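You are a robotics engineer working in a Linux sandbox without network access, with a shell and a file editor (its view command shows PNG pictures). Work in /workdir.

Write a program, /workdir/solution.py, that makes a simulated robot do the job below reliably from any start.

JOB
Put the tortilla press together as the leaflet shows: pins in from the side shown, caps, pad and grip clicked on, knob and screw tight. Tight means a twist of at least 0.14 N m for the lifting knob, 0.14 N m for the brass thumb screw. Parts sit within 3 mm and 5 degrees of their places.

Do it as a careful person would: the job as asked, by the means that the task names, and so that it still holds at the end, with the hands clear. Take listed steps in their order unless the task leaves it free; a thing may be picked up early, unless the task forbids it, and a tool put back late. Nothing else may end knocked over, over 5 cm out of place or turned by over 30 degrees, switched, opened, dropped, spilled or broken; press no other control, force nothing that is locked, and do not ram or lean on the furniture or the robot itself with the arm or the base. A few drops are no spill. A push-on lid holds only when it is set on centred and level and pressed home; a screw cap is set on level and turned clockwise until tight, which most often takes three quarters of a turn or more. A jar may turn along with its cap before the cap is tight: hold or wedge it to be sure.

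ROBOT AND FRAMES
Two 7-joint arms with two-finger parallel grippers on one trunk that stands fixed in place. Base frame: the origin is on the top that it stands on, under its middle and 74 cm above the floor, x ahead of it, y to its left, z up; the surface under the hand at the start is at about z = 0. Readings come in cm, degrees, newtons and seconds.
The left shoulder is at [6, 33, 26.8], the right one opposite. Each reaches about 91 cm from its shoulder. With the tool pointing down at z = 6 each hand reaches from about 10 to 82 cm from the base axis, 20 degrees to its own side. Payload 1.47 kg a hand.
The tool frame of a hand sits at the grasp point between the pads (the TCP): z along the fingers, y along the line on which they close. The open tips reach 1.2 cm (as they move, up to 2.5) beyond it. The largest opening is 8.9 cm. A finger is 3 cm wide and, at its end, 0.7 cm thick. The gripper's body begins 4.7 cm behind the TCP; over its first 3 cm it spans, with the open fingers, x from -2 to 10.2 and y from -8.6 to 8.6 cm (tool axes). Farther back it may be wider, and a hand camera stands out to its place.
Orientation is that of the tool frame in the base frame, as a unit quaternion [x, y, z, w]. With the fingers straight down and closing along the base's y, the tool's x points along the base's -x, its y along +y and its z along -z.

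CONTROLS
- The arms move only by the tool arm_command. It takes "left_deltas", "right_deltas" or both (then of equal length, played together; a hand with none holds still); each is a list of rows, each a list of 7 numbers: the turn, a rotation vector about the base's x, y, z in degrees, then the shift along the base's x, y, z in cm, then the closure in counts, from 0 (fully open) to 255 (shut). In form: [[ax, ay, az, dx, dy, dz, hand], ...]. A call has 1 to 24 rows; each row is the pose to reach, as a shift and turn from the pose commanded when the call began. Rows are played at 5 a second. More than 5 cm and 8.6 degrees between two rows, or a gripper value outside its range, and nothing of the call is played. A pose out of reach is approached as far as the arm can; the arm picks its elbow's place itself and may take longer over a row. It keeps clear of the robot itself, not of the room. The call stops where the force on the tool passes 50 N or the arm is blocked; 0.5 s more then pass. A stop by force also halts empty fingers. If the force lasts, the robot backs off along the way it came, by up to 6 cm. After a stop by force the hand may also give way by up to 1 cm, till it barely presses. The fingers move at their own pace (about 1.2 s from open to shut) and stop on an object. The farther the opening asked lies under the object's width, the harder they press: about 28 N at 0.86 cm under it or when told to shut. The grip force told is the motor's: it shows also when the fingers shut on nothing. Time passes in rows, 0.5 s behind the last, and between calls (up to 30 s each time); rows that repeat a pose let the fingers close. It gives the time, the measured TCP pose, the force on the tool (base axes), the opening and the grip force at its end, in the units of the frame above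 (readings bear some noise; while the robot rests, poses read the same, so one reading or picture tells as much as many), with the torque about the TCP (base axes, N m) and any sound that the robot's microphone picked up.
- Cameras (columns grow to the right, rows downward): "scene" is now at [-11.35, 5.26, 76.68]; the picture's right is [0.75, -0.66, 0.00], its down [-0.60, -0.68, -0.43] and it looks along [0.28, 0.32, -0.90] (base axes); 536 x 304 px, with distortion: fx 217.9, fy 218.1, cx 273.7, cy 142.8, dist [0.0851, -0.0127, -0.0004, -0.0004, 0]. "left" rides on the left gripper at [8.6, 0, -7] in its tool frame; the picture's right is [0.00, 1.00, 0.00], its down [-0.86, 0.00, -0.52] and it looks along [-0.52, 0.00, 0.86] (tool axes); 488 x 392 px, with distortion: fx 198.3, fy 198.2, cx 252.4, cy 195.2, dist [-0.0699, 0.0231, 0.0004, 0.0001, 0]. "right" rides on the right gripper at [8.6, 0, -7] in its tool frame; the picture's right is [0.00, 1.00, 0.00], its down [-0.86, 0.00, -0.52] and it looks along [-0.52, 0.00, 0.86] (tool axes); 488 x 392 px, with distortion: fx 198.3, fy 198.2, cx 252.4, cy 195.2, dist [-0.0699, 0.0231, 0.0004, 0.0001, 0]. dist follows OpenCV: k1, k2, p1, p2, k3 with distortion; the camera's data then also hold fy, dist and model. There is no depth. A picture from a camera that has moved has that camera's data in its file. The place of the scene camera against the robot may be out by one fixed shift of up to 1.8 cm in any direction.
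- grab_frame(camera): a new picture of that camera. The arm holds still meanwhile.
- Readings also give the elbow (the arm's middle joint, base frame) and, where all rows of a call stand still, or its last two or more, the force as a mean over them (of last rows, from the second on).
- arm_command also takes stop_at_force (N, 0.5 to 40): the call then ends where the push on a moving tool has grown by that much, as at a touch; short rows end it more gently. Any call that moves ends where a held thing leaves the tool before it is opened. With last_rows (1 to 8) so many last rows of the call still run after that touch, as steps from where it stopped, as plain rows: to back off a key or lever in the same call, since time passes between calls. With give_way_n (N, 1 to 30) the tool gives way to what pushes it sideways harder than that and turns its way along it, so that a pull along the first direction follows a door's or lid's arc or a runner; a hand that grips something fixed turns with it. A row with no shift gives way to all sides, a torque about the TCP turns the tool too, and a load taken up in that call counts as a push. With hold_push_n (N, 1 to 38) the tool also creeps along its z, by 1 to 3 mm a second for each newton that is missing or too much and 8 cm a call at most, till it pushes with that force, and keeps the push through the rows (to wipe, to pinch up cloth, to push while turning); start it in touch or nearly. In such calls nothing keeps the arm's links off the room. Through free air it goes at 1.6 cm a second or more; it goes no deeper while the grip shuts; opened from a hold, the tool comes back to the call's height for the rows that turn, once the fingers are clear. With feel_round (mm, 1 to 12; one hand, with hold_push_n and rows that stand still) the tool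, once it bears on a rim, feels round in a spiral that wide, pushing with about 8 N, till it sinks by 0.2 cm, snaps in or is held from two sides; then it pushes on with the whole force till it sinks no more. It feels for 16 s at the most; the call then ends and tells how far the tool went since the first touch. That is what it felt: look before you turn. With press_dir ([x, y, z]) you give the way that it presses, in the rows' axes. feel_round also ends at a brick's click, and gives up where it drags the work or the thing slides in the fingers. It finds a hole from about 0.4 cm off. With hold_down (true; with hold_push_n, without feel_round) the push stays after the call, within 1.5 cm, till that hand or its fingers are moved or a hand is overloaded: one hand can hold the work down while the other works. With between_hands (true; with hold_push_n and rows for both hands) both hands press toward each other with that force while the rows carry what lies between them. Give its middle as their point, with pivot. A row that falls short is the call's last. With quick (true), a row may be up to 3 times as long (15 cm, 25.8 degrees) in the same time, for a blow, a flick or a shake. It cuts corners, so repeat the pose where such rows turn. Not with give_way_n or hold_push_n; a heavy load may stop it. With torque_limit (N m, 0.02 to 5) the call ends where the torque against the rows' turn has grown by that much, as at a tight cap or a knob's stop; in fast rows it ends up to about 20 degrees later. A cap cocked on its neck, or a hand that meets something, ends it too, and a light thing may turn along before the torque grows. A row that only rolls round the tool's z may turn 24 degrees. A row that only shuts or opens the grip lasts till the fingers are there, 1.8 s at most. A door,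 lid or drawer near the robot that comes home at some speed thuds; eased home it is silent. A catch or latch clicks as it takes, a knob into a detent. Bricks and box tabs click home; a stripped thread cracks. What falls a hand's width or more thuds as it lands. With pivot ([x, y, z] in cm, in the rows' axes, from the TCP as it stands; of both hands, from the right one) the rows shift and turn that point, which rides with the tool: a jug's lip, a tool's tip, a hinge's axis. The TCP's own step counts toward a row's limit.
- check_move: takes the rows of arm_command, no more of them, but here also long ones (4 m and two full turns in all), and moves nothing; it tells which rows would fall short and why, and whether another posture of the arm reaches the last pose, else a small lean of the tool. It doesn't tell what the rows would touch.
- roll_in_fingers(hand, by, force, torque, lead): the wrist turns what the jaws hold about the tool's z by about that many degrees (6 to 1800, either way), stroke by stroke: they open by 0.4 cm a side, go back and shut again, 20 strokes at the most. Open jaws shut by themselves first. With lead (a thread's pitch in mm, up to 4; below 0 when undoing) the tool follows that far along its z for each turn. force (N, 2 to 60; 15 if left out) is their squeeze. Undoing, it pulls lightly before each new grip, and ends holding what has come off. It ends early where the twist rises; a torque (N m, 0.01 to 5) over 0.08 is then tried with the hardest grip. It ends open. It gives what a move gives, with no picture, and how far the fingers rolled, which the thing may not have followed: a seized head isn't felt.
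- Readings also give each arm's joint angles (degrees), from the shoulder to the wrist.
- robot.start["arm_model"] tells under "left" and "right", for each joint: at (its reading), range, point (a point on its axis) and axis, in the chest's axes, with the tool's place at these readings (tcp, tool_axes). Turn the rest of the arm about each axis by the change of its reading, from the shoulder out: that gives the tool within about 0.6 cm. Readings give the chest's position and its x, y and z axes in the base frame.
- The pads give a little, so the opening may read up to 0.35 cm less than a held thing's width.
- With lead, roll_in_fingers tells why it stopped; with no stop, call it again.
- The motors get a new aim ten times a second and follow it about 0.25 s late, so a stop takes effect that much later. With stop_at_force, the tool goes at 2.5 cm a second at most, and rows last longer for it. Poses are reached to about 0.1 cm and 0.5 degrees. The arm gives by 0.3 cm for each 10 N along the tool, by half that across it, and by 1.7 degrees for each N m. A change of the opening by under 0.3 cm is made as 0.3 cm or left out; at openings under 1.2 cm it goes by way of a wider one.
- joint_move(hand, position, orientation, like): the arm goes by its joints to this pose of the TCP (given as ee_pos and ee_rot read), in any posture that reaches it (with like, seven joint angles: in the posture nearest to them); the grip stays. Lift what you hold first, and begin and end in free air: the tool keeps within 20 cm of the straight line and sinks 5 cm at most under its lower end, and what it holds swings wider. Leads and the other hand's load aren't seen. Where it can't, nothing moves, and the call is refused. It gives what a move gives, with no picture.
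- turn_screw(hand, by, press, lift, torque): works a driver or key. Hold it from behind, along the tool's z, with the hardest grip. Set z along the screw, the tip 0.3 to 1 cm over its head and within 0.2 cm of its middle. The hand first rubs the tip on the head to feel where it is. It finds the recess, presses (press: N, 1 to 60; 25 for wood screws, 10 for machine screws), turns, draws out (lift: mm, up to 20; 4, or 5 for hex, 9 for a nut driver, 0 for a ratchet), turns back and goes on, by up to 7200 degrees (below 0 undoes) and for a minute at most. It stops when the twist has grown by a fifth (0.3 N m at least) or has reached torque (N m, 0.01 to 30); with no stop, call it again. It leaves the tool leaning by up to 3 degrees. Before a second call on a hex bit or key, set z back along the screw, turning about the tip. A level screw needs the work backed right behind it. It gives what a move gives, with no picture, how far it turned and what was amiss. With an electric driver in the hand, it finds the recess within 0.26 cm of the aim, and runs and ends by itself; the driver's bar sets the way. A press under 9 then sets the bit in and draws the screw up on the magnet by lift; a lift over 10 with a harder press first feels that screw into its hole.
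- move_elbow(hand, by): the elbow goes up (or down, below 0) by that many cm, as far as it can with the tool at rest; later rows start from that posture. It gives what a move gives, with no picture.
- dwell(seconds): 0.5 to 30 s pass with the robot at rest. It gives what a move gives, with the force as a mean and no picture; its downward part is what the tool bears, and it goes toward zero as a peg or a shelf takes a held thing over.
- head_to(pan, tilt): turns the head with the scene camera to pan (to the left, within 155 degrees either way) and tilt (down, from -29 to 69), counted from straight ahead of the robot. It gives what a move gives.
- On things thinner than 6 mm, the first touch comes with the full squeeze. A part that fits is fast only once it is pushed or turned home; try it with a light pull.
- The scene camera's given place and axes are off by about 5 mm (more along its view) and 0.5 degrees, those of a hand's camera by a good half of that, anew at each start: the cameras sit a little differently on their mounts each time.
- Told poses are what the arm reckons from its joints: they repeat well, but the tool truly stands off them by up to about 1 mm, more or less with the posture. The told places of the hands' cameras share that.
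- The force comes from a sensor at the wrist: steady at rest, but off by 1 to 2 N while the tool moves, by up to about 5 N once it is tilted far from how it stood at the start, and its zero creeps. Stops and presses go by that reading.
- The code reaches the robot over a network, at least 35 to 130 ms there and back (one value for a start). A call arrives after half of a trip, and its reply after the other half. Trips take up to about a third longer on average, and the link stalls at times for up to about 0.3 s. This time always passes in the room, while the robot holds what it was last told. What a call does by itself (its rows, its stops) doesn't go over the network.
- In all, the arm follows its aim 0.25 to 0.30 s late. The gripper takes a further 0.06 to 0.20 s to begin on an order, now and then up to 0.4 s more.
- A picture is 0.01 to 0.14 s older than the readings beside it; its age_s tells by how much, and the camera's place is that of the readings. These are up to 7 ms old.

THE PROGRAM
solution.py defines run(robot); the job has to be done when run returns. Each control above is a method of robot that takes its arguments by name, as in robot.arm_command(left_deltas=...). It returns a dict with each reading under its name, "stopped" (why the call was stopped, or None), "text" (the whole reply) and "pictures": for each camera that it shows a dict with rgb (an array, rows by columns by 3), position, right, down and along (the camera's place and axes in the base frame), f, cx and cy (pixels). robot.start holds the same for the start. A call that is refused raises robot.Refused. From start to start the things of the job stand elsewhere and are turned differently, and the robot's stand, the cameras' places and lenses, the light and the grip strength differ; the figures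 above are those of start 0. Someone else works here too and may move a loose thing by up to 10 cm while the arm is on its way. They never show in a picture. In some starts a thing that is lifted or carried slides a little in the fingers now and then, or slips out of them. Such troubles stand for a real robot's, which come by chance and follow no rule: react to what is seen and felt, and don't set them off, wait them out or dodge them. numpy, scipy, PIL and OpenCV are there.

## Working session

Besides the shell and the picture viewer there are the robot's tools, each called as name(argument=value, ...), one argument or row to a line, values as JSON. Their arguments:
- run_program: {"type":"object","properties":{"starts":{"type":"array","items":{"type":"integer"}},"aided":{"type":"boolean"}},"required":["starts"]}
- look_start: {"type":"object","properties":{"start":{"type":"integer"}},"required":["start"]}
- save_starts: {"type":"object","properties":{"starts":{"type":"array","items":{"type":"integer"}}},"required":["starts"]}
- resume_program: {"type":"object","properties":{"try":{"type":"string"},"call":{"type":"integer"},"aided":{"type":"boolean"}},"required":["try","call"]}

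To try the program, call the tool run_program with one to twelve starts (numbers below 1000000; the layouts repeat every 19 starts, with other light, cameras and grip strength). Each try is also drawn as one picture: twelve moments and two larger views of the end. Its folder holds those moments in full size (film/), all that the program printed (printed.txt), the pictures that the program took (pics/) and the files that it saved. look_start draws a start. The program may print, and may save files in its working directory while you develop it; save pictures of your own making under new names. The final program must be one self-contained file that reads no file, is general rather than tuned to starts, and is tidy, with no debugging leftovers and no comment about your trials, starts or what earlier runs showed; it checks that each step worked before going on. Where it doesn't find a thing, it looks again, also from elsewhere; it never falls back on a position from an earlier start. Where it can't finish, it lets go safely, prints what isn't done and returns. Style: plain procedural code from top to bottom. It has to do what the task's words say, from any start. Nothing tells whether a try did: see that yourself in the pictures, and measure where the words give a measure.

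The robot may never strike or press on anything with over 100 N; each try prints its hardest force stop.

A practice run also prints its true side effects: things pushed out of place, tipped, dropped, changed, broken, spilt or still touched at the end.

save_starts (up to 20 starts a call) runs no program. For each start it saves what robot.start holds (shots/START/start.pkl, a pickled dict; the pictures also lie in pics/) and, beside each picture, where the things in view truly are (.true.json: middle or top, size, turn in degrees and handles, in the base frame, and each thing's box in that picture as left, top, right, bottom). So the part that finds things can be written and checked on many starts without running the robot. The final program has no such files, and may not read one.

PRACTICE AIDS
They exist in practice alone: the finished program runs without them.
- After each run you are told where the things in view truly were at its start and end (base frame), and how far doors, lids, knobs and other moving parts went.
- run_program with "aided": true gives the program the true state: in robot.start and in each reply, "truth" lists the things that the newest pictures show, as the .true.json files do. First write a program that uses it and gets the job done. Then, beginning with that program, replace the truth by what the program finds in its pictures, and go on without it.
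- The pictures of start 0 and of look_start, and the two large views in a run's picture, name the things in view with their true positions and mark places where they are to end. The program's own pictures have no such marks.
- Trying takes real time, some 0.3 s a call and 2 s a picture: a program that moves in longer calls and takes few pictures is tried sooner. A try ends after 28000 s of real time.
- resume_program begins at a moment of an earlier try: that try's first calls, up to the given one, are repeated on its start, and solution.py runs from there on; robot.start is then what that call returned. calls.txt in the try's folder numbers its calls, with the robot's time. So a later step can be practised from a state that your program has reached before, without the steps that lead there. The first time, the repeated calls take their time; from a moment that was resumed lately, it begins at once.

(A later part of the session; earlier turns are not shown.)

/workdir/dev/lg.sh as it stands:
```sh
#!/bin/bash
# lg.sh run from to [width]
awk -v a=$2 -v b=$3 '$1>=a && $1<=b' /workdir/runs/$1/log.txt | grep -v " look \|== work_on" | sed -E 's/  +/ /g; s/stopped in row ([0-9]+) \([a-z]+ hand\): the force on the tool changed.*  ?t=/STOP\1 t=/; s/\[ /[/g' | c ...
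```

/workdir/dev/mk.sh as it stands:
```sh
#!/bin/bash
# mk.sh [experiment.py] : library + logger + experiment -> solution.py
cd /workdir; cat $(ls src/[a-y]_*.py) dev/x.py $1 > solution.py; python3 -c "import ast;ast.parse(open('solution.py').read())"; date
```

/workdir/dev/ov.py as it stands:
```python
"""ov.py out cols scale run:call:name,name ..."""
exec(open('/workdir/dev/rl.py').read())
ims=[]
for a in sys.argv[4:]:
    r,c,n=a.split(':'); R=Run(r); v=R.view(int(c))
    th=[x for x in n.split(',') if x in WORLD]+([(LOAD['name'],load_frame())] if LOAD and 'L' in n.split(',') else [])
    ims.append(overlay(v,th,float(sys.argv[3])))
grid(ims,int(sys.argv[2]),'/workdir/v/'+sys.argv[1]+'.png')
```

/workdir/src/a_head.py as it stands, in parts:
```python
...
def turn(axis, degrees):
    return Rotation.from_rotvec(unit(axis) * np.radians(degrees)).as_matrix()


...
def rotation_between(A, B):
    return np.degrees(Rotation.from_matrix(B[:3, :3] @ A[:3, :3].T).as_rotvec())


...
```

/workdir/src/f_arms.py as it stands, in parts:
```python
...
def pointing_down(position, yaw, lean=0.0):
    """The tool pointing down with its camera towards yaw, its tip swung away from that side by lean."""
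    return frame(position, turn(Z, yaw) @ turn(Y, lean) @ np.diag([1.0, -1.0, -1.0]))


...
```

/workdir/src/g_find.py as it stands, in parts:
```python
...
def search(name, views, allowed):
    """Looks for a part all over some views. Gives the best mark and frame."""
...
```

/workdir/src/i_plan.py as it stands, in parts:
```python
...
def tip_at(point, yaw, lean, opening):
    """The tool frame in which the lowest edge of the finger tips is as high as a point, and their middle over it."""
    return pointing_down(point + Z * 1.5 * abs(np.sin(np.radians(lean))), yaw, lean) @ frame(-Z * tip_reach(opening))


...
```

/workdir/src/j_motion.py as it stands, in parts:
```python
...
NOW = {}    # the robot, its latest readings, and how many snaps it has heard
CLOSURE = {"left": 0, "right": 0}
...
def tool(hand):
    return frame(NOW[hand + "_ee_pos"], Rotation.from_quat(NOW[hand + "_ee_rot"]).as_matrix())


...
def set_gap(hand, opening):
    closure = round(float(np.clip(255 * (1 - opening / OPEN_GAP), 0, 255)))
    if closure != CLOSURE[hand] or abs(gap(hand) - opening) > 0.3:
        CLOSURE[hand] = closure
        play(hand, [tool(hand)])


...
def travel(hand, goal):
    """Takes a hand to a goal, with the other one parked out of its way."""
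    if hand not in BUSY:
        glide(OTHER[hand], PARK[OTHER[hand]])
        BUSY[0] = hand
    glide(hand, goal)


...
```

View /workdir/v/a.png

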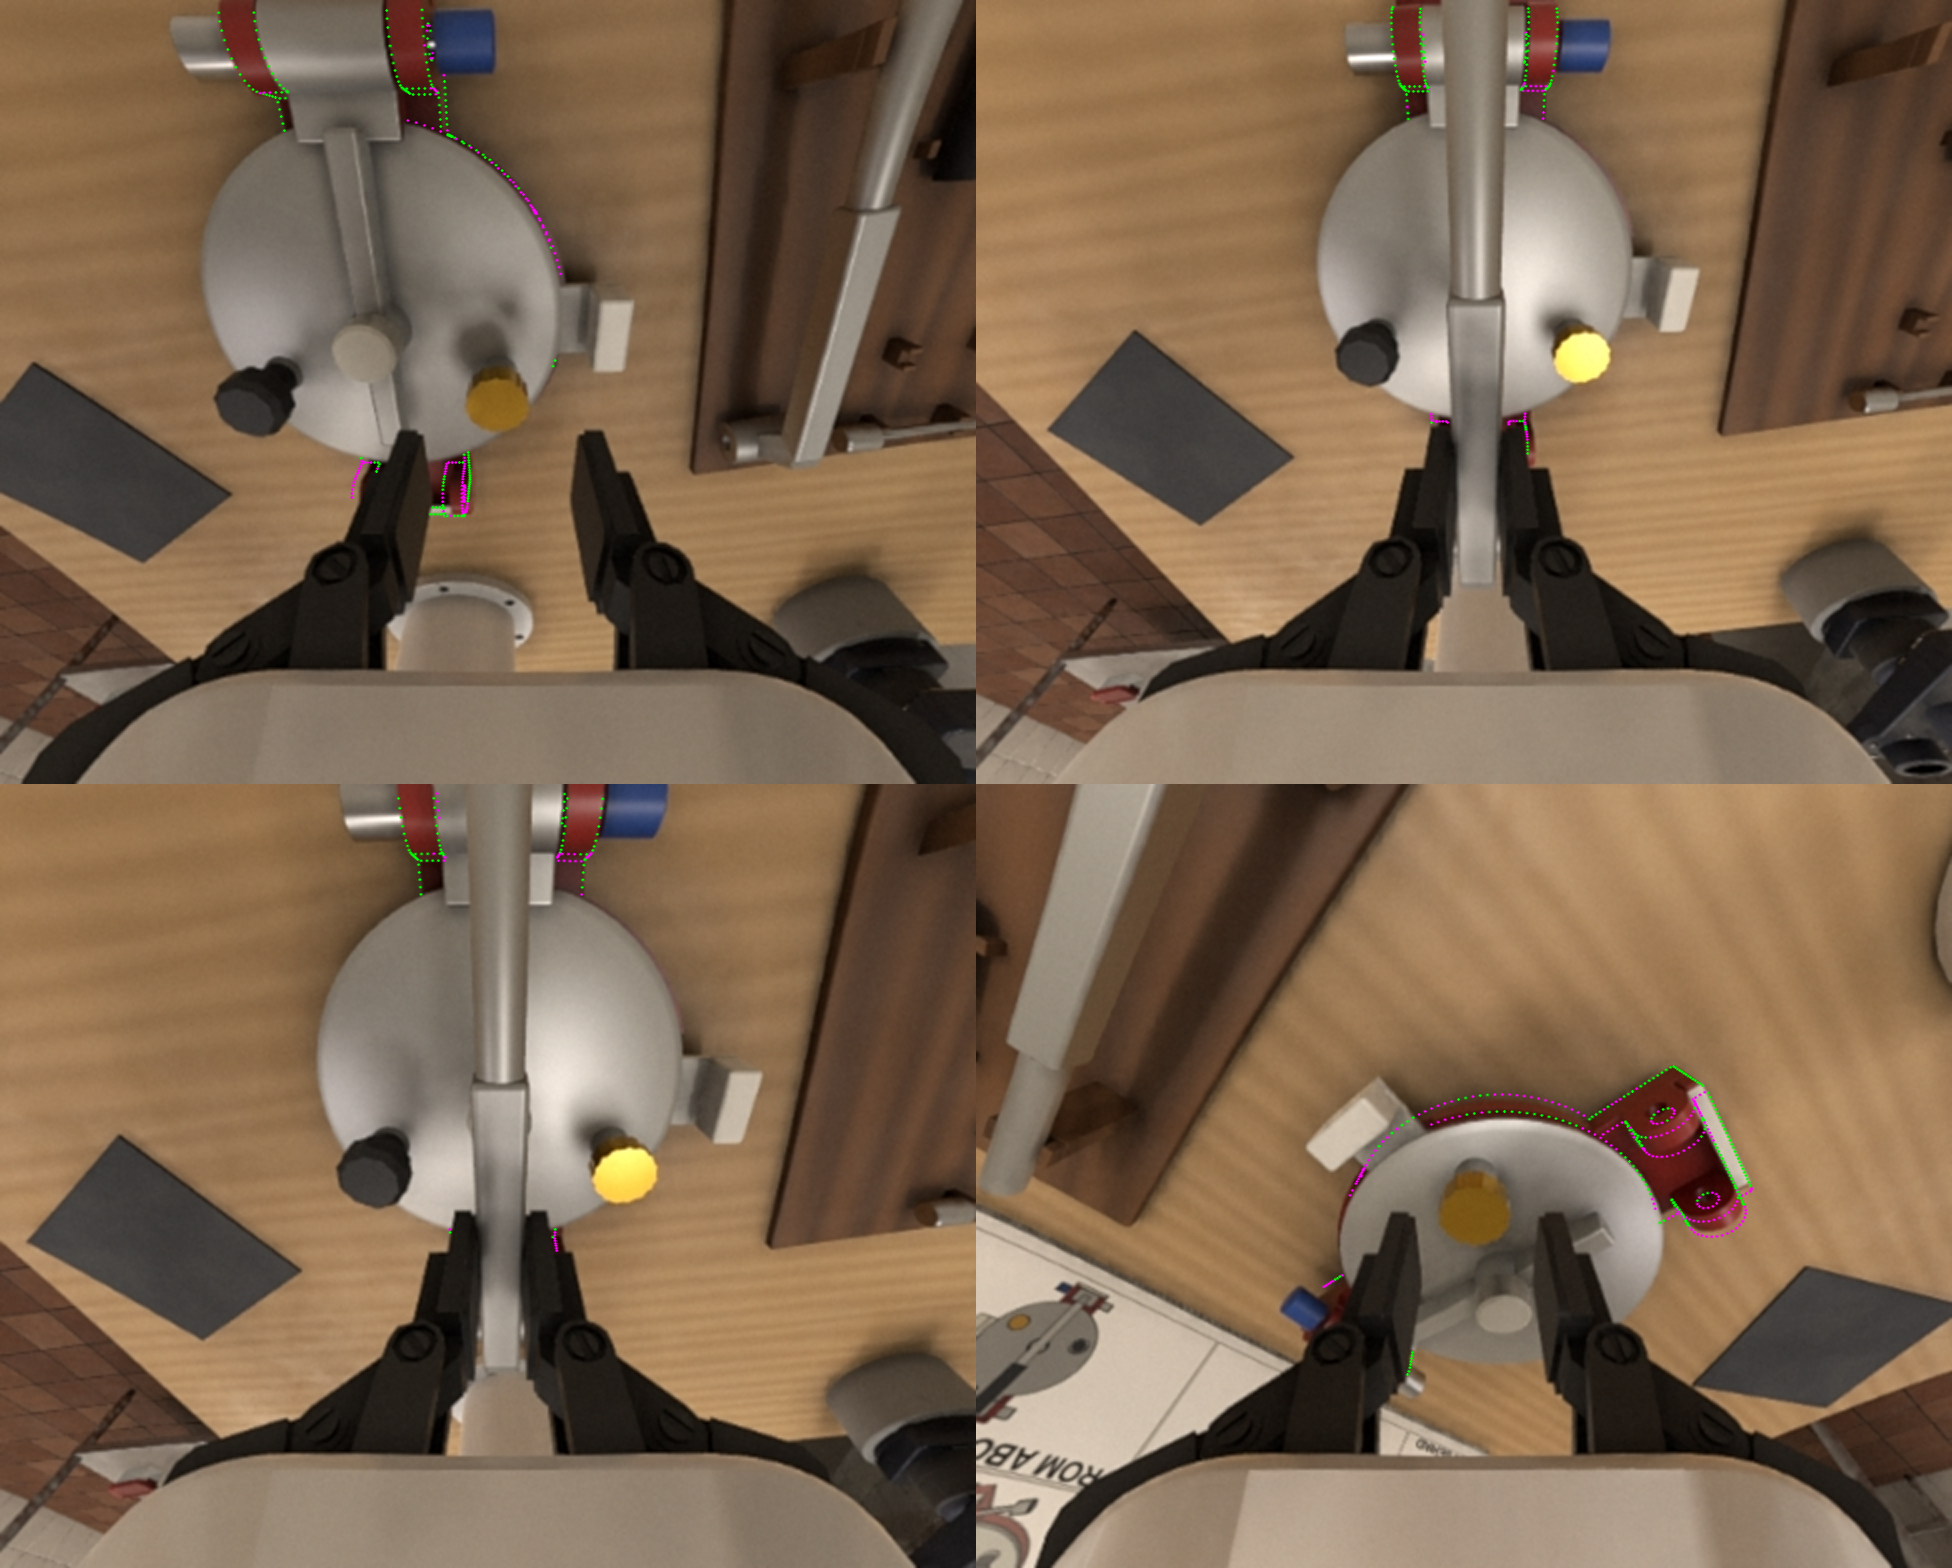

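```bash
cd /workdir; dev/lg.sh 036_start29 392 550 170 | grep -v "arm_c\|push left 0.5" | head -90
```

```text
 394 949.5 travelled left [43. 54. 9.52] x30.0 z[-0.17 -0.1 -0.98] q[-13. 12. -17. 125. 4. 55. -3.]
 395 953.4 push left 0.10 lim 4 at [43.09 54.07 5.16]
 397 956.0 let go
 397 956.0 find lever
 399 958.8 travelled left [49.19 57.54 20.36] x29.7 z[-0.15 -0.09 -0.98] q[-14. 15. -17. 101. 4. 74. -3.]
 401 961.4 travelled left [49.16 52. 20.24] x-29.9 z[-0.15 0.09 -0.99] q[-11. 6. -10. 113. -7. 67. -48.]
 403 965.9 travelled left [44.22 60.35 20.41] x90.2 z[0. -0.17 -0.98] q[-17. 6. -23. 113. 11. 68. 46.]
 404 965.9 search lever mark 1.20 [36.36 50.21 1.06] x-59.9 z[0.17 0.1 0.98] ERR [0.03 -0.02 -0.19] yaw 0.1 cpu 2.0
 404 965.9 fetch lever
 404 965.9 way_to_seat left cost 2.1 start-tool [43.19 54.16 4.92] x30.1 z[-0.17 -0.1 -0.98] goal-tool [31.3 30.08 8.9 ] x-9.8 z[0. 0. -1.]
 405 970.6 travelled left [43.25 54.06 12.9 ] x29.8 z[-0.17 -0.09 -0.98] q[-14. 8. -16. 123. 2. 60. -2.]
 406 970.6 loose lever mark 1.66 [36.25 50.17 0.85] x-60.2 z[0.15 0.09 0.98] ERR [-0.06 -0.09 -0.24] yaw -0.2
 408 972.0 loose lever mark 1.64 [36.22 50.15 0.8 ] x-60.2 z[0.15 0.08 0.98] ERR [-0.09 -0.12 -0.3 ] yaw -0.2
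 410 975.3 push left 0.07 lim 6 at [43. 53.96 4.82]
 411 976.7 closed on lever gap 1.40 at [42.98 53.96 4.81] x30.0 z[-0.16 -0.08 -0.98]
 412 978.1 push left 0.09 lim 10 at [42.97 54.05 6.29]
 412 978.1 deliver lever
 414 981.8 travelled left [31.22 30.1 15.2 ] x-9.8 z[-0.01 -0. -1. ] q[4. -40. 3. 164. 2. 56. -5.]
 415 981.8 load share 0.85 n5 moved [-0.03 -0. -0. ] turned [0. 0. 0.1] ERR [-0.06 0.01 -0.28] yaw 0.2 TAKEN ERR [-0.04 0. -0.28] yaw 0.2 s0 0.76
 415 981.8 refit base True share 0.75 col 0.91 [33.88 29.66 0. ] x-99.8 z[0. 0. 1.] ERR [-0.02 0.26 0.24] yaw -1.8
 416 984.4 push left 0.07 lim 6 at [31.26 30.13 11.75]
 417 984.4 refit base True share 0.71 col 0.89 [33.88 29.68 0. ] x-99.9 z[0. 0. 1.] ERR [-0.02 0.28 0.24] yaw -1.9 cpu 2.0
 433 1010.0 push left 0.47 lim 3 at [31.28 29.86 10.68]
 437 1016.4 push left 0.37 lim 3 at [31.37 30.29 10.58]
 438 1017.8 PRINT lever: the lever does not go in
 438 1017.8 deliver lever
 440 1020.0 travelled left [31.3 30.1 15.22] x-9.6 z[0. -0. -1.] q[4. -40. 2. 164. 2. 56. -5.]
 441 1020.0 load share 0.91 n5 moved [-0. -0. -0.] turned [0. -0. 0.1] ERR [-0.03 0.01 -0.25] yaw 0.3 TAKEN ERR [-0.03 0.01 -0.25] yaw 0.4 s0 0.89
 441 1020.0 refit base True share 0.73 col 0.93 [33.87 29.7 0. ] x-99.9 z[0. 0. 1.] ERR [-0.03 0.3 0.24] yaw -1.9
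 442 1022.8 push left 0.08 lim 6 at [31.26 30.16 11.63]
 443 1022.8 refit base True share 0.71 col 0.90 [33.87 29.71 0. ] x-99.9 z[0. 0. 1.] ERR [-0.03 0.31 0.24] yaw -1.9 cpu 2.2
 448 1032.2 push left 0.35 lim 3 at [31.24 30.15 10.56]
 453 1039.7 push left 0.36 lim 3 at [31.29 30.05 10.57]
 457 1046.0 push left 0.37 lim 3 at [31.32 30.27 10.58]
 461 1052.3 push left 0.29 lim 3 at [31.22 29.96 10.5 ]
 463 1055.3 push left 1.38 lim 5 at [31.2 29.97 10.19]
 464 1056.9 PRINT lever: the lever stops short of its seat
 464 1056.9 deliver lever
 466 1059.0 travelled left [31.25 30.19 15.21] x-9.8 z[-0. 0. -1.] q[4. -40. 2. 164. 2. 56. -5.]
 467 1059.0 load share 0.88 n5 moved [0.1 -0. 0. ] turned [0. -0. 0.1] ERR [0.2 -0.11 -0.07] yaw 0.1 TAKEN ERR [0.1 -0.1 -0.06] yaw 0.2 s0 0.81
 467 1059.0 refit base True share 0.72 col 0.89 [33.86 29.7 0. ] x-99.9 z[0. 0. 1.] ERR [-0.04 0.3 0.24] yaw -1.9
 468 1061.9 push left 0.07 lim 6 at [31.24 30.17 11.69]
 469 1061.9 refit base True share 0.72 col 0.89 [33.85 29.69 0. ] x-99.9 z[0. 0. 1.] ERR [-0.05 0.29 0.24] yaw -1.9
 471 1066.5 push left 0.08 lim 3 at [31.13 30.22 10.25]
 473 1069.8 push left 0.69 lim 5 at [31.24 30.19 9.49]
 475 1072.5 let go
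 478 1083.3 travelled right [31.29 30.1 13.89] x170.1 z[0. -0. -1.] q[68. 49. 0. 60. -0. 71. -102.]
 480 1084.7 refit base True share 0.70 col 0.27 [33.97 29.7 0. ] x-99.7 z[0. 0. 1.] ERR [0.07 0.3 0.24] yaw -1.7 cpu 1.2
 480 1084.7 refit lever False share 0.47 col 0.04 [24.53 31.33 3.6 ] x-99.8 z[0. 0. 1.] ERR [-0.38 0.46 0.14] yaw -132.8
 480 1084.7 PRINT lever: the lever is not seen on its seat
 480 1084.7 find lever
 484 1094.2 . joint l [26.03, 76.95, 37.97] F [0. 0.3 -0.1] gap 2.56 t=1095.6
 485 1099.5 travelled left [39.19 29.7 20.34] x0.0 z[-0.17 0. -0.98] q[-20. -18. 23. 136. 8. 71. -1.]
 487 1102.1 travelled left [36.47 24.9 20.36] x-60.1 z[-0.09 0.14 -0.99] q[-5. -24. 22. 142. 2. 68. -46.]
 489 1106.7 travelled left [36.46 34.63 20.35] x59.9 z[-0.09 -0.15 -0.98] q[-33. -28. 22. 145. 18. 70. 38.]
 490 1106.7 refit lever False share 0.52 col 0.04 [24.53 31.33 3.6 ] x-99.8 z[0. 0. 1.] ERR [-0.38 0.46 0.14] yaw -132.8
 490 1106.7 search lever mark 0.00 False cpu 2.4
 492 1116.1 travelled right [34.92 -14.02 34.03] x-14.7 z[0.25 -0.07 -0.97] q[17. -36. 18. 132. -1. 72. 48.]
 495 1119.5 travelled right [24.01 -5. 33.99] x-14.9 z[0.25 -0.07 -0.97] q[23. -39. 32. 129. 6. 79. 64.]
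 499 1122.1 . joint r [24.04, -4.98, 33.98] F [-0.3 -1.4 0.8] gap 5.0 t=1123.8
 500 1126.1 travelled right [35.02 12. 33.98] x34.8 z[0.21 0.14 -0.97] q[68. 0. -9. 103. -7. 64. 27.]
 504 1133.7 travelled left [31.98 77.95 33.95] x35.5 z[0.21 0.15 -0.96] q[-52. -3. -10. 106. 7. 63. -30.]
 507 1137.8 travelled left [34.97 56.98 34.01] x34.7 z[0.21 0.15 -0.97] q[-49. -32. 7. 132. 6. 65. -10.]
 510 1141.6 travelled left [35.01 34.97 34.02] x34.9 z[0.21 0.15 -0.97] q[-38. -55. 25. 140. 17. 78. 12.]
 512 1142.8 search lever mark 0.77 [54.22 -17.16 1.17] x179.2 z[-0. -0.19 0.98] ERR [20.09 -55.78 -4.11] yaw 146.2 cpu 2.4
 512 1142.8 PRINT lever: the lever can't be found
 512 1142.8 find lever
 513 1147.4 travelled left [39.27 29.73 20.34] x-0.1 z[-0.17 -0. -0.98] q[-31. -20. 33. 136. 12. 71. -5.]
 516 1148.6 . joint l [39.25, 29.69, 20.32] F [0. 0.2 0.2] gap 1.94 t=1150.2
 517 1152.6 travelled left [36.46 24.96 20.37] x-60.1 z[-0.08 0.15 -0.98] q[17. -23. 2. 142. -6. 68. -39.]
 519 1157.2 travelled left [36.38 34.59 20.27] x60.0 z[-0.09 -0.15 -0.98] q[-10. -26. 1. 145. 9. 68. 47.]
 520 1157.2 search lever mark 0.00 False cpu 2.5
 522 1166.0 travelled right [39.99 -13.99 33.96] x-39.9 z[0.2 -0.17 -0.96] q[34. -21. 3. 121. -14. 76. 80.]
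 525 1169.6 travelled right [29.02 -4.98 34.01] x-40.1 z[0.2 -0.17 -0.97] q[42. -22. 15. 121. -9. 82. 97.]
 528 1175.0 travelled right [39.94 11.98 34.06] x60.5 z[0.13 0.22 -0.97] q[46. 5. 6. 98. 2. 63. -8.]
 533 1181.7 . joint l [26.03, 77.07, 38.01] F [-0.1 0.2 0.2] gap 1.94 t=1183.2
 534 1184.7 travelled left [37.03 77.89 34.04] x60.1 z[0.13 0.22 -0.97] q[-48. 1. -7. 102. -1. 62. 6.]
 537 1188.9 travelled left [39.96 57.1 33.97] x60.0 z[0.13 0.22 -0.97] q[-38. -23. 5. 125. -5. 64. 28.]
 540 1192.5 travelled left [40. 34.95 33.98] x59.8 z[0.13 0.23 -0.96] q[-29. -38. 25. 132. 3. 74. 52.]
 542 1194.0 search lever mark 0.93 [54.1 -17.03 1.16] x179.9 z[-0. -0.19 0.98] ERR [20.09 -55.65 -4.11] yaw 146.9 cpu 2.3
 542 1194.0 fetch lever
 542 1194.0 way_to_seat right cost 8.9 start-tool [54.09 -24.16 5.52] x-90.1 z[0. -0.15 -0.99] goal-tool [30.58 30.29 9.26] x-9.8 z[0.34 -0.06 -0.94]
 542 1194.0 way_by_table right cost 12.1 start-tool [54.09 -24.16 5.52] x89.9 z[0. -0.15 -0.99] goal-tool [10.89 14.16 5.52] x-30.0 z[-0.13 0.08 -0.99]
 544 1203.8 travelled right [54.08 -24.11 13.5 ] x-90.2 z[0. -0.15 -0.99] q[5. 12. 9. 119. -13. 53. 112.]
 546 1205.0 loose lever mark 1.17 [54.48 -16.96 1.19] x179.7 z[0.01 -0.2 0.98] ERR [20.42 -55.57 -4.1 ] yaw 146.7
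 548 1206.4 LOSE lever is not where it was marks 0.14
 548 1206.4 PRINT lever: the lever is not where it was
 548 1206.4 find lever
 550 1210.9 travelled right [52.65 -26.24 21.04] x0.2 z[0.17 0.01 -0.98] q[-3. -5. 12. 129. -0. 47. 8.]
```

```bash
cd /workdir; dev/lg.sh 036_start17 215 256 230 | head -70
```

```text
 216 402.9 make_room 3.0
 216 402.9 roomier 0 from [30.56 51.02 0. ] x-94.2 z[0. 0. 1.] cramp 1.0
 216 402.9 roomier 0 from [30.56 51.02 0. ] x-94.2 z[0. 0. 1.] cramp 1.0
 216 402.9 way_to_shove base None
 216 402.9 find pad
 218 410.8 travelled left [19.76 26.72 20.35] x-30.2 z[-0.14 0.09 -0.99] q[34. -62. -7. 163. -6. 88. 2.]
 220 413.6 travelled left [19.68 32.31 20.28] x30.0 z[-0.15 -0.09 -0.98] q[9. -68. -10. 165. -4. 91. 36.]
 222 418.3 travelled left [14.81 23.96 20.39] x-89.6 z[0. 0.17 -0.98] q[60. -72. -2. 167. -7. 94. -30.]
 223 418.3 search pad mark 1.87 [14.72 29.49 0.01] x-10.5 z[0. -0. 1.] ERR [-0.08 -0.01 0.01] tilt 0/0 cpu 2.3
 223 418.3 fetch pad
 223 418.3 way_to_seat None
 223 418.3 way_by_table left cost 13.2 start-tool [15.33 29.27 3.06] x-20.0 z[-0.47 0.17 -0.87] goal-tool [6. 61.64 3.06] x90.0 z[-0. -0.5 -0.87] cpu 2.8
 224 426.7 travelled left [15.31 29.16 11.06] x-20.2 z[-0.47 0.17 -0.87] q[32. -43. -12. 171. -6. 80. 7.]
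 226 428.4 loose pad mark 1.59 [14.7 29.44 0.01] x-10.1 z[0. -0. 1.] ERR [-0.1 -0.06 0.01] tilt 0/0
 228 429.4 loose pad mark 1.52 [14.69 29.46 0.01] x-10.1 z[0. -0. 1.] ERR [-0.11 -0.04 0.01] tilt 0/0
 231 432.3 PRINT pad: the left hand did not get to [16. 29. 6.]
 231 432.3 fetch pad
 231 432.3 way_to_seat None
 231 432.3 way_by_table left cost 19.4 start-tool [15.18 29.05 3.07] x-40.0 z[-0.38 0.32 -0.87] goal-tool [6. 61.64 3.06] x90.0 z[-0. -0.5 -0.87] cpu 2.8
 232 437.6 travelled left [15.15 28.99 11.06] x-39.8 z[-0.39 0.32 -0.86] q[40. -42. -8. 172. -8. 81. -1.]
 233 437.6 loose pad mark 1.45 [14.69 29.47 0.01] x-10.1 z[0. -0. 1.] ERR [-0.11 -0.03 0.01] tilt 0/0
 235 438.7 loose pad mark 1.46 [14.7 29.49 0.01] x-10.1 z[0. -0. 1.] ERR [-0.1 -0.01 0.01] tilt 0/0
 238 441.6 PRINT pad: the left hand did not get to [16. 29. 6.]
 238 441.6 fetch pad
 238 441.6 way_to_seat None
 238 441.6 way_by_table left cost 24.3 start-tool [15.34 29.37 3.07] x-10.0 z[-0.49 0.09 -0.87] goal-tool [6. 61.64 3.06] x90.0 z[-0. -0.5 -0.87] cpu 2.9
 238 441.6 way_to_shove pad left 20.6 [13.2 26.67 3. ] x-60.0 z[-0.25 0.43 -0.87] -> [18.03 30.72 3. ]
 239 448.5 travelled left [13.25 26.62 10.95] x-60.2 z[-0.24 0.43 -0.87] q[52. -44. 0. 173. -4. 81. -7.]
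 242 452.3 push left 8.34 lim 3 at [13.25 26.61 10.94]
 243 453.5 PRINT pad: the left hand did not get to [13. 27. 3.]
 243 453.5 fetch pad
 243 453.5 way_to_seat None
 243 453.5 way_by_table left cost 26.2 start-tool [15.34 29.37 3.07] x-10.0 z[-0.49 0.09 -0.87] goal-tool [6. 61.64 3.06] x90.0 z[-0. -0.5 -0.87] cpu 2.7
 243 453.5 way_to_shove pad left 30.6 [16.23 31.59 3. ] x-30.0 z[-0.43 0.25 -0.87] -> [15.14 25.38 3. ]
 244 460.2 travelled left [16.15 31.55 11.01] x-30.2 z[-0.43 0.25 -0.87] q[32. -43. -13. 172. -12. 81. -1.]
 246 462.6 push left 8.13 lim 3 at [16.17 31.55 10.73]
 247 463.7 PRINT pad: the left hand did not get to [16. 32. 3.]
 247 463.7 fetch pad
 247 463.7 way_to_seat None
 247 463.7 way_by_table left cost 30.1 start-tool [16.03 29. 2.71] x160.0 z[-0.81 0.3 -0.5 ] goal-tool [-1.03 60.45 2.69] x-150.0 z[-0.75 -0.43 -0.5 ] cpu 2.7
 247 463.7 way_to_shove pad left 41.6 [13.2 26.67 3. ] x-60.0 z[-0.25 0.43 -0.87] -> [18.03 30.72 3. ]
 248 470.4 travelled left [13.25 26.65 10.93] x-60.2 z[-0.25 0.44 -0.86] q[52. -43. -1. 172. -5. 81. -6.]
 250 472.6 push left 8.33 lim 3 at [13.25 26.65 10.93]
 251 473.7 PRINT pad: the left hand did not get to [13. 27. 3.]
 251 473.7 fetch pad
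 251 473.7 way_to_seat None
 251 473.7 way_by_table left cost 31.9 start-tool [16.03 29. 2.71] x160.0 z[-0.81 0.3 -0.5 ] goal-tool [-1.03 60.45 2.69] x-150.0 z[-0.75 -0.43 -0.5 ] cpu 2.6
 251 473.7 way_to_shove pad left 49.7 [16.23 31.59 3. ] x-30.0 z[-0.43 0.25 -0.87] -> [15.14 25.38 3. ]
 252 480.2 travelled left [16.32 31.59 10.97] x-29.9 z[-0.44 0.25 -0.86] q[32. -42. -14. 171. -12. 81. -1.]
 254 482.8 push left 8.06 lim 3 at [16.24 31.6 10.66]
 255 483.9 PRINT pad: the left hand did not get to [16. 32. 3.]
 255 483.9 fetch pad
 255 483.9 way_to_seat None
 255 483.9 way_by_table left cost 34.4 start-tool [16.03 29. 2.71] x160.0 z[-0.81 0.3 -0.5 ] goal-tool [-1.03 60.45 2.69] x-150.0 z[-0.75 -0.43 -0.5 ] cpu 3.0
 255 483.9 way_to_shove pad left 61.8 [16.23 31.59 3. ] x-30.0 z[-0.43 0.25 -0.87] -> [15.14 25.38 3. ]
 256 490.7 travelled left [16.25 31.58 11.04] x-29.9 z[-0.43 0.24 -0.87] q[32. -43. -14. 171. -12. 81. -1.]
```

```bash
cd /workdir; ls runs/036_start17; sed -n 228,244p runs/036_start17/calls.txt | cut -c1-260; awk '$1>=228 && $1<=243' runs/036_start17/log.txt | cut -c1-220; python3 dev/ov.py a 2 1.5 036_start29:480:base,lever 036_start29:486:base 036_start17:226:pad 036_start17:219:pad
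```

```text
calls.txt
film
film.png
log.pkl
log.txt
pics
printed.txt
solution.py
228 429.6 s grab_frame
229 430.6 s arm_command
230 431.4 s arm_command
231 432.3 s arm_command
232 437.6 s arm_command
233 437.8 s grab_frame
234 438.7 s arm_command
235 438.8 s grab_frame
236 439.8 s arm_command
237 440.7 s arm_command
238 441.6 s arm_command
239 448.5 s arm_command
240 450.2 s arm_command
241 451.3 s arm_command
242 452.3 s arm_command
243 453.5 s arm_command
244 460.2 s arm_command
 228  429.4     look left [15.37 29.25 10.76] x-20.3 z[-0.47  0.17 -0.87]
 228  429.4     loose pad mark 1.52 [14.69 29.46  0.01] x-10.1 z[ 0. -0.  1.] ERR [-0.11 -0.04  0.01] tilt 0/0
 231  432.3 PRINT pad: the left hand did not get to [16. 29.  6.]
 231  432.3 == work_on pad
 231  432.3   fetch pad
 231  432.3     way_to_seat None
 231  432.3     way_by_table left cost 19.4 start-tool [15.18 29.05  3.07] x-40.0 z[-0.38  0.32 -0.87] goal-tool [ 6.   61.64  3.06] x90.0 z[-0.   -0.5  -0.87] cpu 2.8
 232  437.6     travelled left [15.15 28.99 11.06] x-39.8 z[-0.39  0.32 -0.86] q[ 40. -42.  -8. 172.  -8.  81.  -1.]
 233  437.6     look left [15.15 28.99 11.06] x-39.8 z[-0.39  0.32 -0.86]
 233  437.6     loose pad mark 1.45 [14.69 29.47  0.01] x-10.1 z[ 0. -0.  1.] ERR [-0.11 -0.03  0.01] tilt 0/0
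 235  438.7     look left [15.15 29.04 10.92] x-39.7 z[-0.39  0.32 -0.86]
 235  438.7     loose pad mark 1.46 [14.7  29.49  0.01] x-10.1 z[ 0. -0.  1.] ERR [-0.1  -0.01  0.01] tilt 0/0
 238  441.6 PRINT pad: the left hand did not get to [16. 29.  6.]
 238  441.6 == work_on pad
 238  441.6   fetch pad
 238  441.6     way_to_seat None
 238  441.6     way_by_table left cost 24.3 start-tool [15.34 29.37  3.07] x-10.0 z[-0.49  0.09 -0.87] goal-tool [ 6.   61.64  3.06] x90.0 z[-0.   -0.5  -0.87] cpu 2.9
 238  441.6     way_to_shove pad left 20.6 [13.2  26.67  3.  ] x-60.0 z[-0.25  0.43 -0.87] -> [18.03 30.72  3.  ]
 239  448.5     travelled left [13.25 26.62 10.95] x-60.2 z[-0.24  0.43 -0.87] q[ 52. -44.   0. 173.  -4.  81.  -7.]
 242  452.3     push left 8.34 lim 3 at [13.25 26.61 10.94]
 243  453.5 PRINT pad: the left hand did not get to [13. 27.  3.]
 243  453.5 == work_on pad
 243  453.5   fetch pad
 243  453.5     way_to_seat None
 243  453.5     way_by_table left cost 26.2 start-tool [15.34 29.37  3.07] x-10.0 z[-0.49  0.09 -0.87] goal-tool [ 6.   61.64  3.06] x90.0 z[-0.   -0.5  -0.87] cpu 2.7
 243  453.5     way_to_shove pad left 30.6 [16.23 31.59  3.  ] x-30.0 z[-0.43  0.25 -0.87] -> [15.14 25.38  3.  ]
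```

View /workdir/v/a.png

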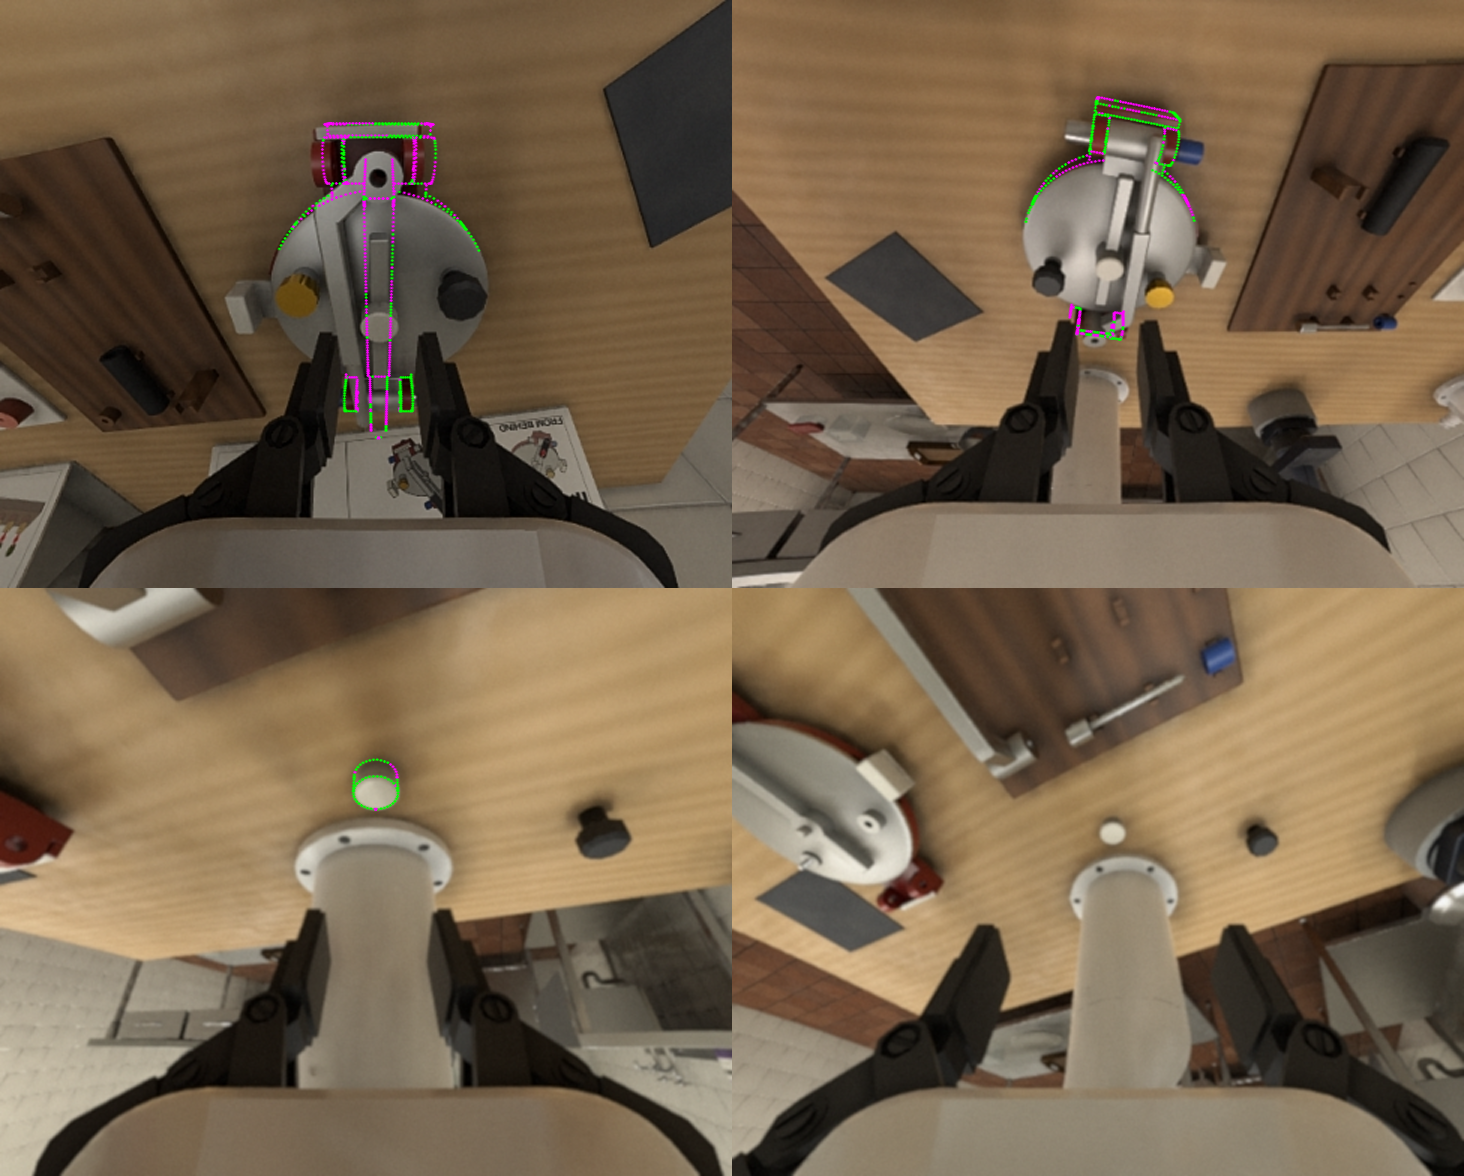

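```bash
cd /workdir; grep -l check_move dev/*.py; f=$(grep -l check_move dev/*.py | xargs ls -t | head -1); cat $f; grep -h -m3 "fall short" runs/03[345]*/printed.txt runs/03[345]*/log.txt | cut -c1-600 | head; for k in lever plate; do echo $k; for r in runs/03[26]_*; do awk -v k=$k '/deliver/{on=($4==k)} on && /push left.* lim 5/{printf "%s ",$5}' $r/log.txt; done; echo; done
```

```text
dev/e16.py
dev/e40.py
dev/e41.py
dev/e42.py
import re
def chk(hand,frames):
    here=tool(hand)
    rows=[[*map(float,rotation_between(here,T)),*map(float,T[:3,3]-here[:3,3]),CLOSURE[hand]] for T in frames]
    try: r=NOW['robot']._r.check_move(**{hand+'_deltas':rows})
    except Exception as e: return 'REF '+str(e)
    return r['text']
def brief(t):
    if 'every row' in t: return ' ok  '
    m=re.search(r'\(row (\d+): ([^;]*); short by ([\d.]+)',t)
    return '%s%s%3.0f'%('b' if 'body' in m[2] else 'o' if 'other' in m[2] else '?',m[1],float(m[3])) if m else t[:30]
def exp(robot):
    f=open('chk.txt','w')
    def P(*a): _print(*a,file=f,flush=True)
    h='right'
    P(joints_of(h),chk(h,[shifted(tool(h),-3.5*Z),shifted(tool(h),np.array([0,1.6,-3.5]))]))
    P(call('move_elbow',hand=h,by=15),NOW['text'][:150].replace('\n','|'),joints_of(h),NOW['right_elbow'],tool(h)[:3,3])
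    P(joints_of(h),chk(h,[shifted(tool(h),-3.5*Z),shifted(tool(h),np.array([0,1.6,-3.5]))]))
    for h,spot,ys in (('right',(28,10),(24,20,16,12,8,4,0,-4)),('left',(28,5),(4,0,-4,-8,-12,-16))):
      LOAD.clear()
      for yaw in (20,-90) if h=='right' else (-20,):
        travel(h,pointing_down((*spot,20),yaw)); call('move_elbow',hand=h,by=15); P(h,yaw,joints_of(h))
        for y in ys:
            P('%3d'%y,*[brief(chk(h,[pointing_down((x,y,15),yaw),pointing_down((x,y,3.5),yaw)])) for x in (6,9,12,15,18,21)])
left hand would fall short: row 1 (row 1: the arm would meet the robot's body; short by 7.6 cm and 0.0 degrees; no clear posture reaches the last pose from here)
dict_keys(['stopped', 'text', 'left hand would fall short', 'truth', 'pictures'])
lever
0.13 0.21 0.11 0.14 0.24 0.11 0.10 0.15 0.19 0.12 0.10 0.23 0.11 0.10 0.04 0.11 1.38 0.69 0.15 0.54 0.12 
plate
0.13 0.09 0.08 0.08 0.10 0.11 0.10 0.06 0.07 0.06 0.26 0.11 0.11 0.00 0.09 0.13 0.06 0.02 0.11 0.03 0.12 0.03 0.86 0.10 0.10 0.08 
```

```bash
cd /workdir; cat > dev/e50.py <<'E'
import re
def chk(hand,frames,closure):
    here=tool(hand)
    rows=[[*map(float,rotation_between(here,T)),*map(float,T[:3,3]-here[:3,3]),closure] for T in frames]
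    try: r=NOW['robot']._r.check_move(**{hand+'_deltas':rows})
    except Exception as e: return 'REF '+str(e)
    return r['text']
def _run(robot):
    NOW.update(robot.start, robot=robot, snaps=0, surveys=0)
    out=[]; S=np.array([6,33,0.])
    for h in ('left','right'):
        travel(h,pointing_down((28,24,20),-22,15))
        for bearing in (-22,-60) if h=='left' else (-22,-60,10):
          d=turn(Z,bearing)@X
          for op in (4.3,0.0):
            set_gap(h,op)
            for rel in (0,-45,45,-90,90):
              for lean in (0,15,30,45,60) if abs(rel)<90 else (0,):
                for z in (0.2,) if rel or bearing!=-22 else (0.2,3,6,10):
                  fr=[tip_at(S+d*r+Z*zz,bearing+rel,lean,op) for r,zz in ((22,10),(22,z),(4,z))]
                  t=chk(h,fr,CLOSURE[h]); m=re.search(r'\(row (\d+): ([^;]*); short by ([\d.]+)',t)
                  out.append(dict(hand=h,bearing=bearing,op=op,rel=rel,lean=lean,z=z,text=t,goal=fr[-1]))
    pickle.dump(out,open('chk.pkl','wb'))
E
dev/mk.sh dev/e50.py
```

```text
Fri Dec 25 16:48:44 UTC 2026
```

run_program(
  starts=[17],
  aided=true,
)

```text
start 17: the program ran to its end; ended at 70 s after 245 calls; force stops 0; side effects: none; picture: runs/037_start17/film.png
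truly, at the start (base frame, cm): press base middle [24.0, 48.0, 2.4], turned -104.0 degrees; press liner middle [42.7, 70.6, 1.2], turned -97.0 degrees; top plate middle [21.3, 73.4, 1.6], turned 12.0 degrees; press lever middle [34.7, 32.0, 3.3], turned -94.0 degrees; hinge pin middle [24.0, 23.3, 2.1], turned 176.0 degrees; hinge pin middle [28.9, 23.0, 2.1], turned 176.0 degrees; pin cap middle [23.6, 16.3, 1.6], turned 176.0 degrees; pin cap middle [28.6, 15.9, 1.6], turned 176.0 degrees; lever pad middle [14.8, 29.5, 0.7], turned -68.0 degrees; lifting knob middle [7.2, 17.1, 1.5], turned 71.0 degrees; brass thumb screw middle [50.5, 20.7, 0.9], turned 67.0 degrees; lever grip middle [41.2, 24.9, 1.9], turned -94.0 degrees; cheese cube middle [42.0, 1.3, 1.7], turned -82.0 degrees; cheese cube middle [35.5, 1.3, 1.7], turned -90.0 degrees; sausage slice middle [42.0, 7.3, 1.5], turned -82.0 degrees; sausage slice middle [35.5, 7.3, 1.5], turned -90.0 degrees
truly, at the end (base frame, cm): press base middle [24.0, 48.0, 2.4], turned -104.0 degrees; press liner middle [42.7, 70.6, 1.2], turned -97.0 degrees; top plate middle [21.3, 73.4, 1.6], turned 12.0 degrees; press lever middle [34.7, 32.0, 3.3], turned -94.0 degrees; hinge pin middle [24.0, 23.3, 2.1], turned 176.0 degrees; hinge pin middle [28.9, 23.0, 2.1], turned 176.0 degrees; pin cap middle [23.6, 16.3, 1.6], turned 176.0 degrees; pin cap middle [28.6, 15.9, 1.6], turned 176.0 degrees; lever pad middle [14.8, 29.5, 0.7], turned -68.0 degrees; lifting knob middle [7.2, 17.1, 1.5], turned 71.0 degrees; brass thumb screw middle [50.5, 20.7, 0.9], turned 67.0 degrees; lever grip middle [41.2, 24.9, 1.9], turned -94.0 degrees; parts board middle [35.5, 24.4, 2.6], turned -94.0 degrees; sausage slice middle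 [29.0, 7.3, 1.5], turned -98.0 degrees; sausage slice middle [35.5, 7.3, 1.5], turned -90.0 degrees; sausage slice middle [42.0, 7.3, 1.5], turned -82.0 degrees
[15 67] cpu 1
```

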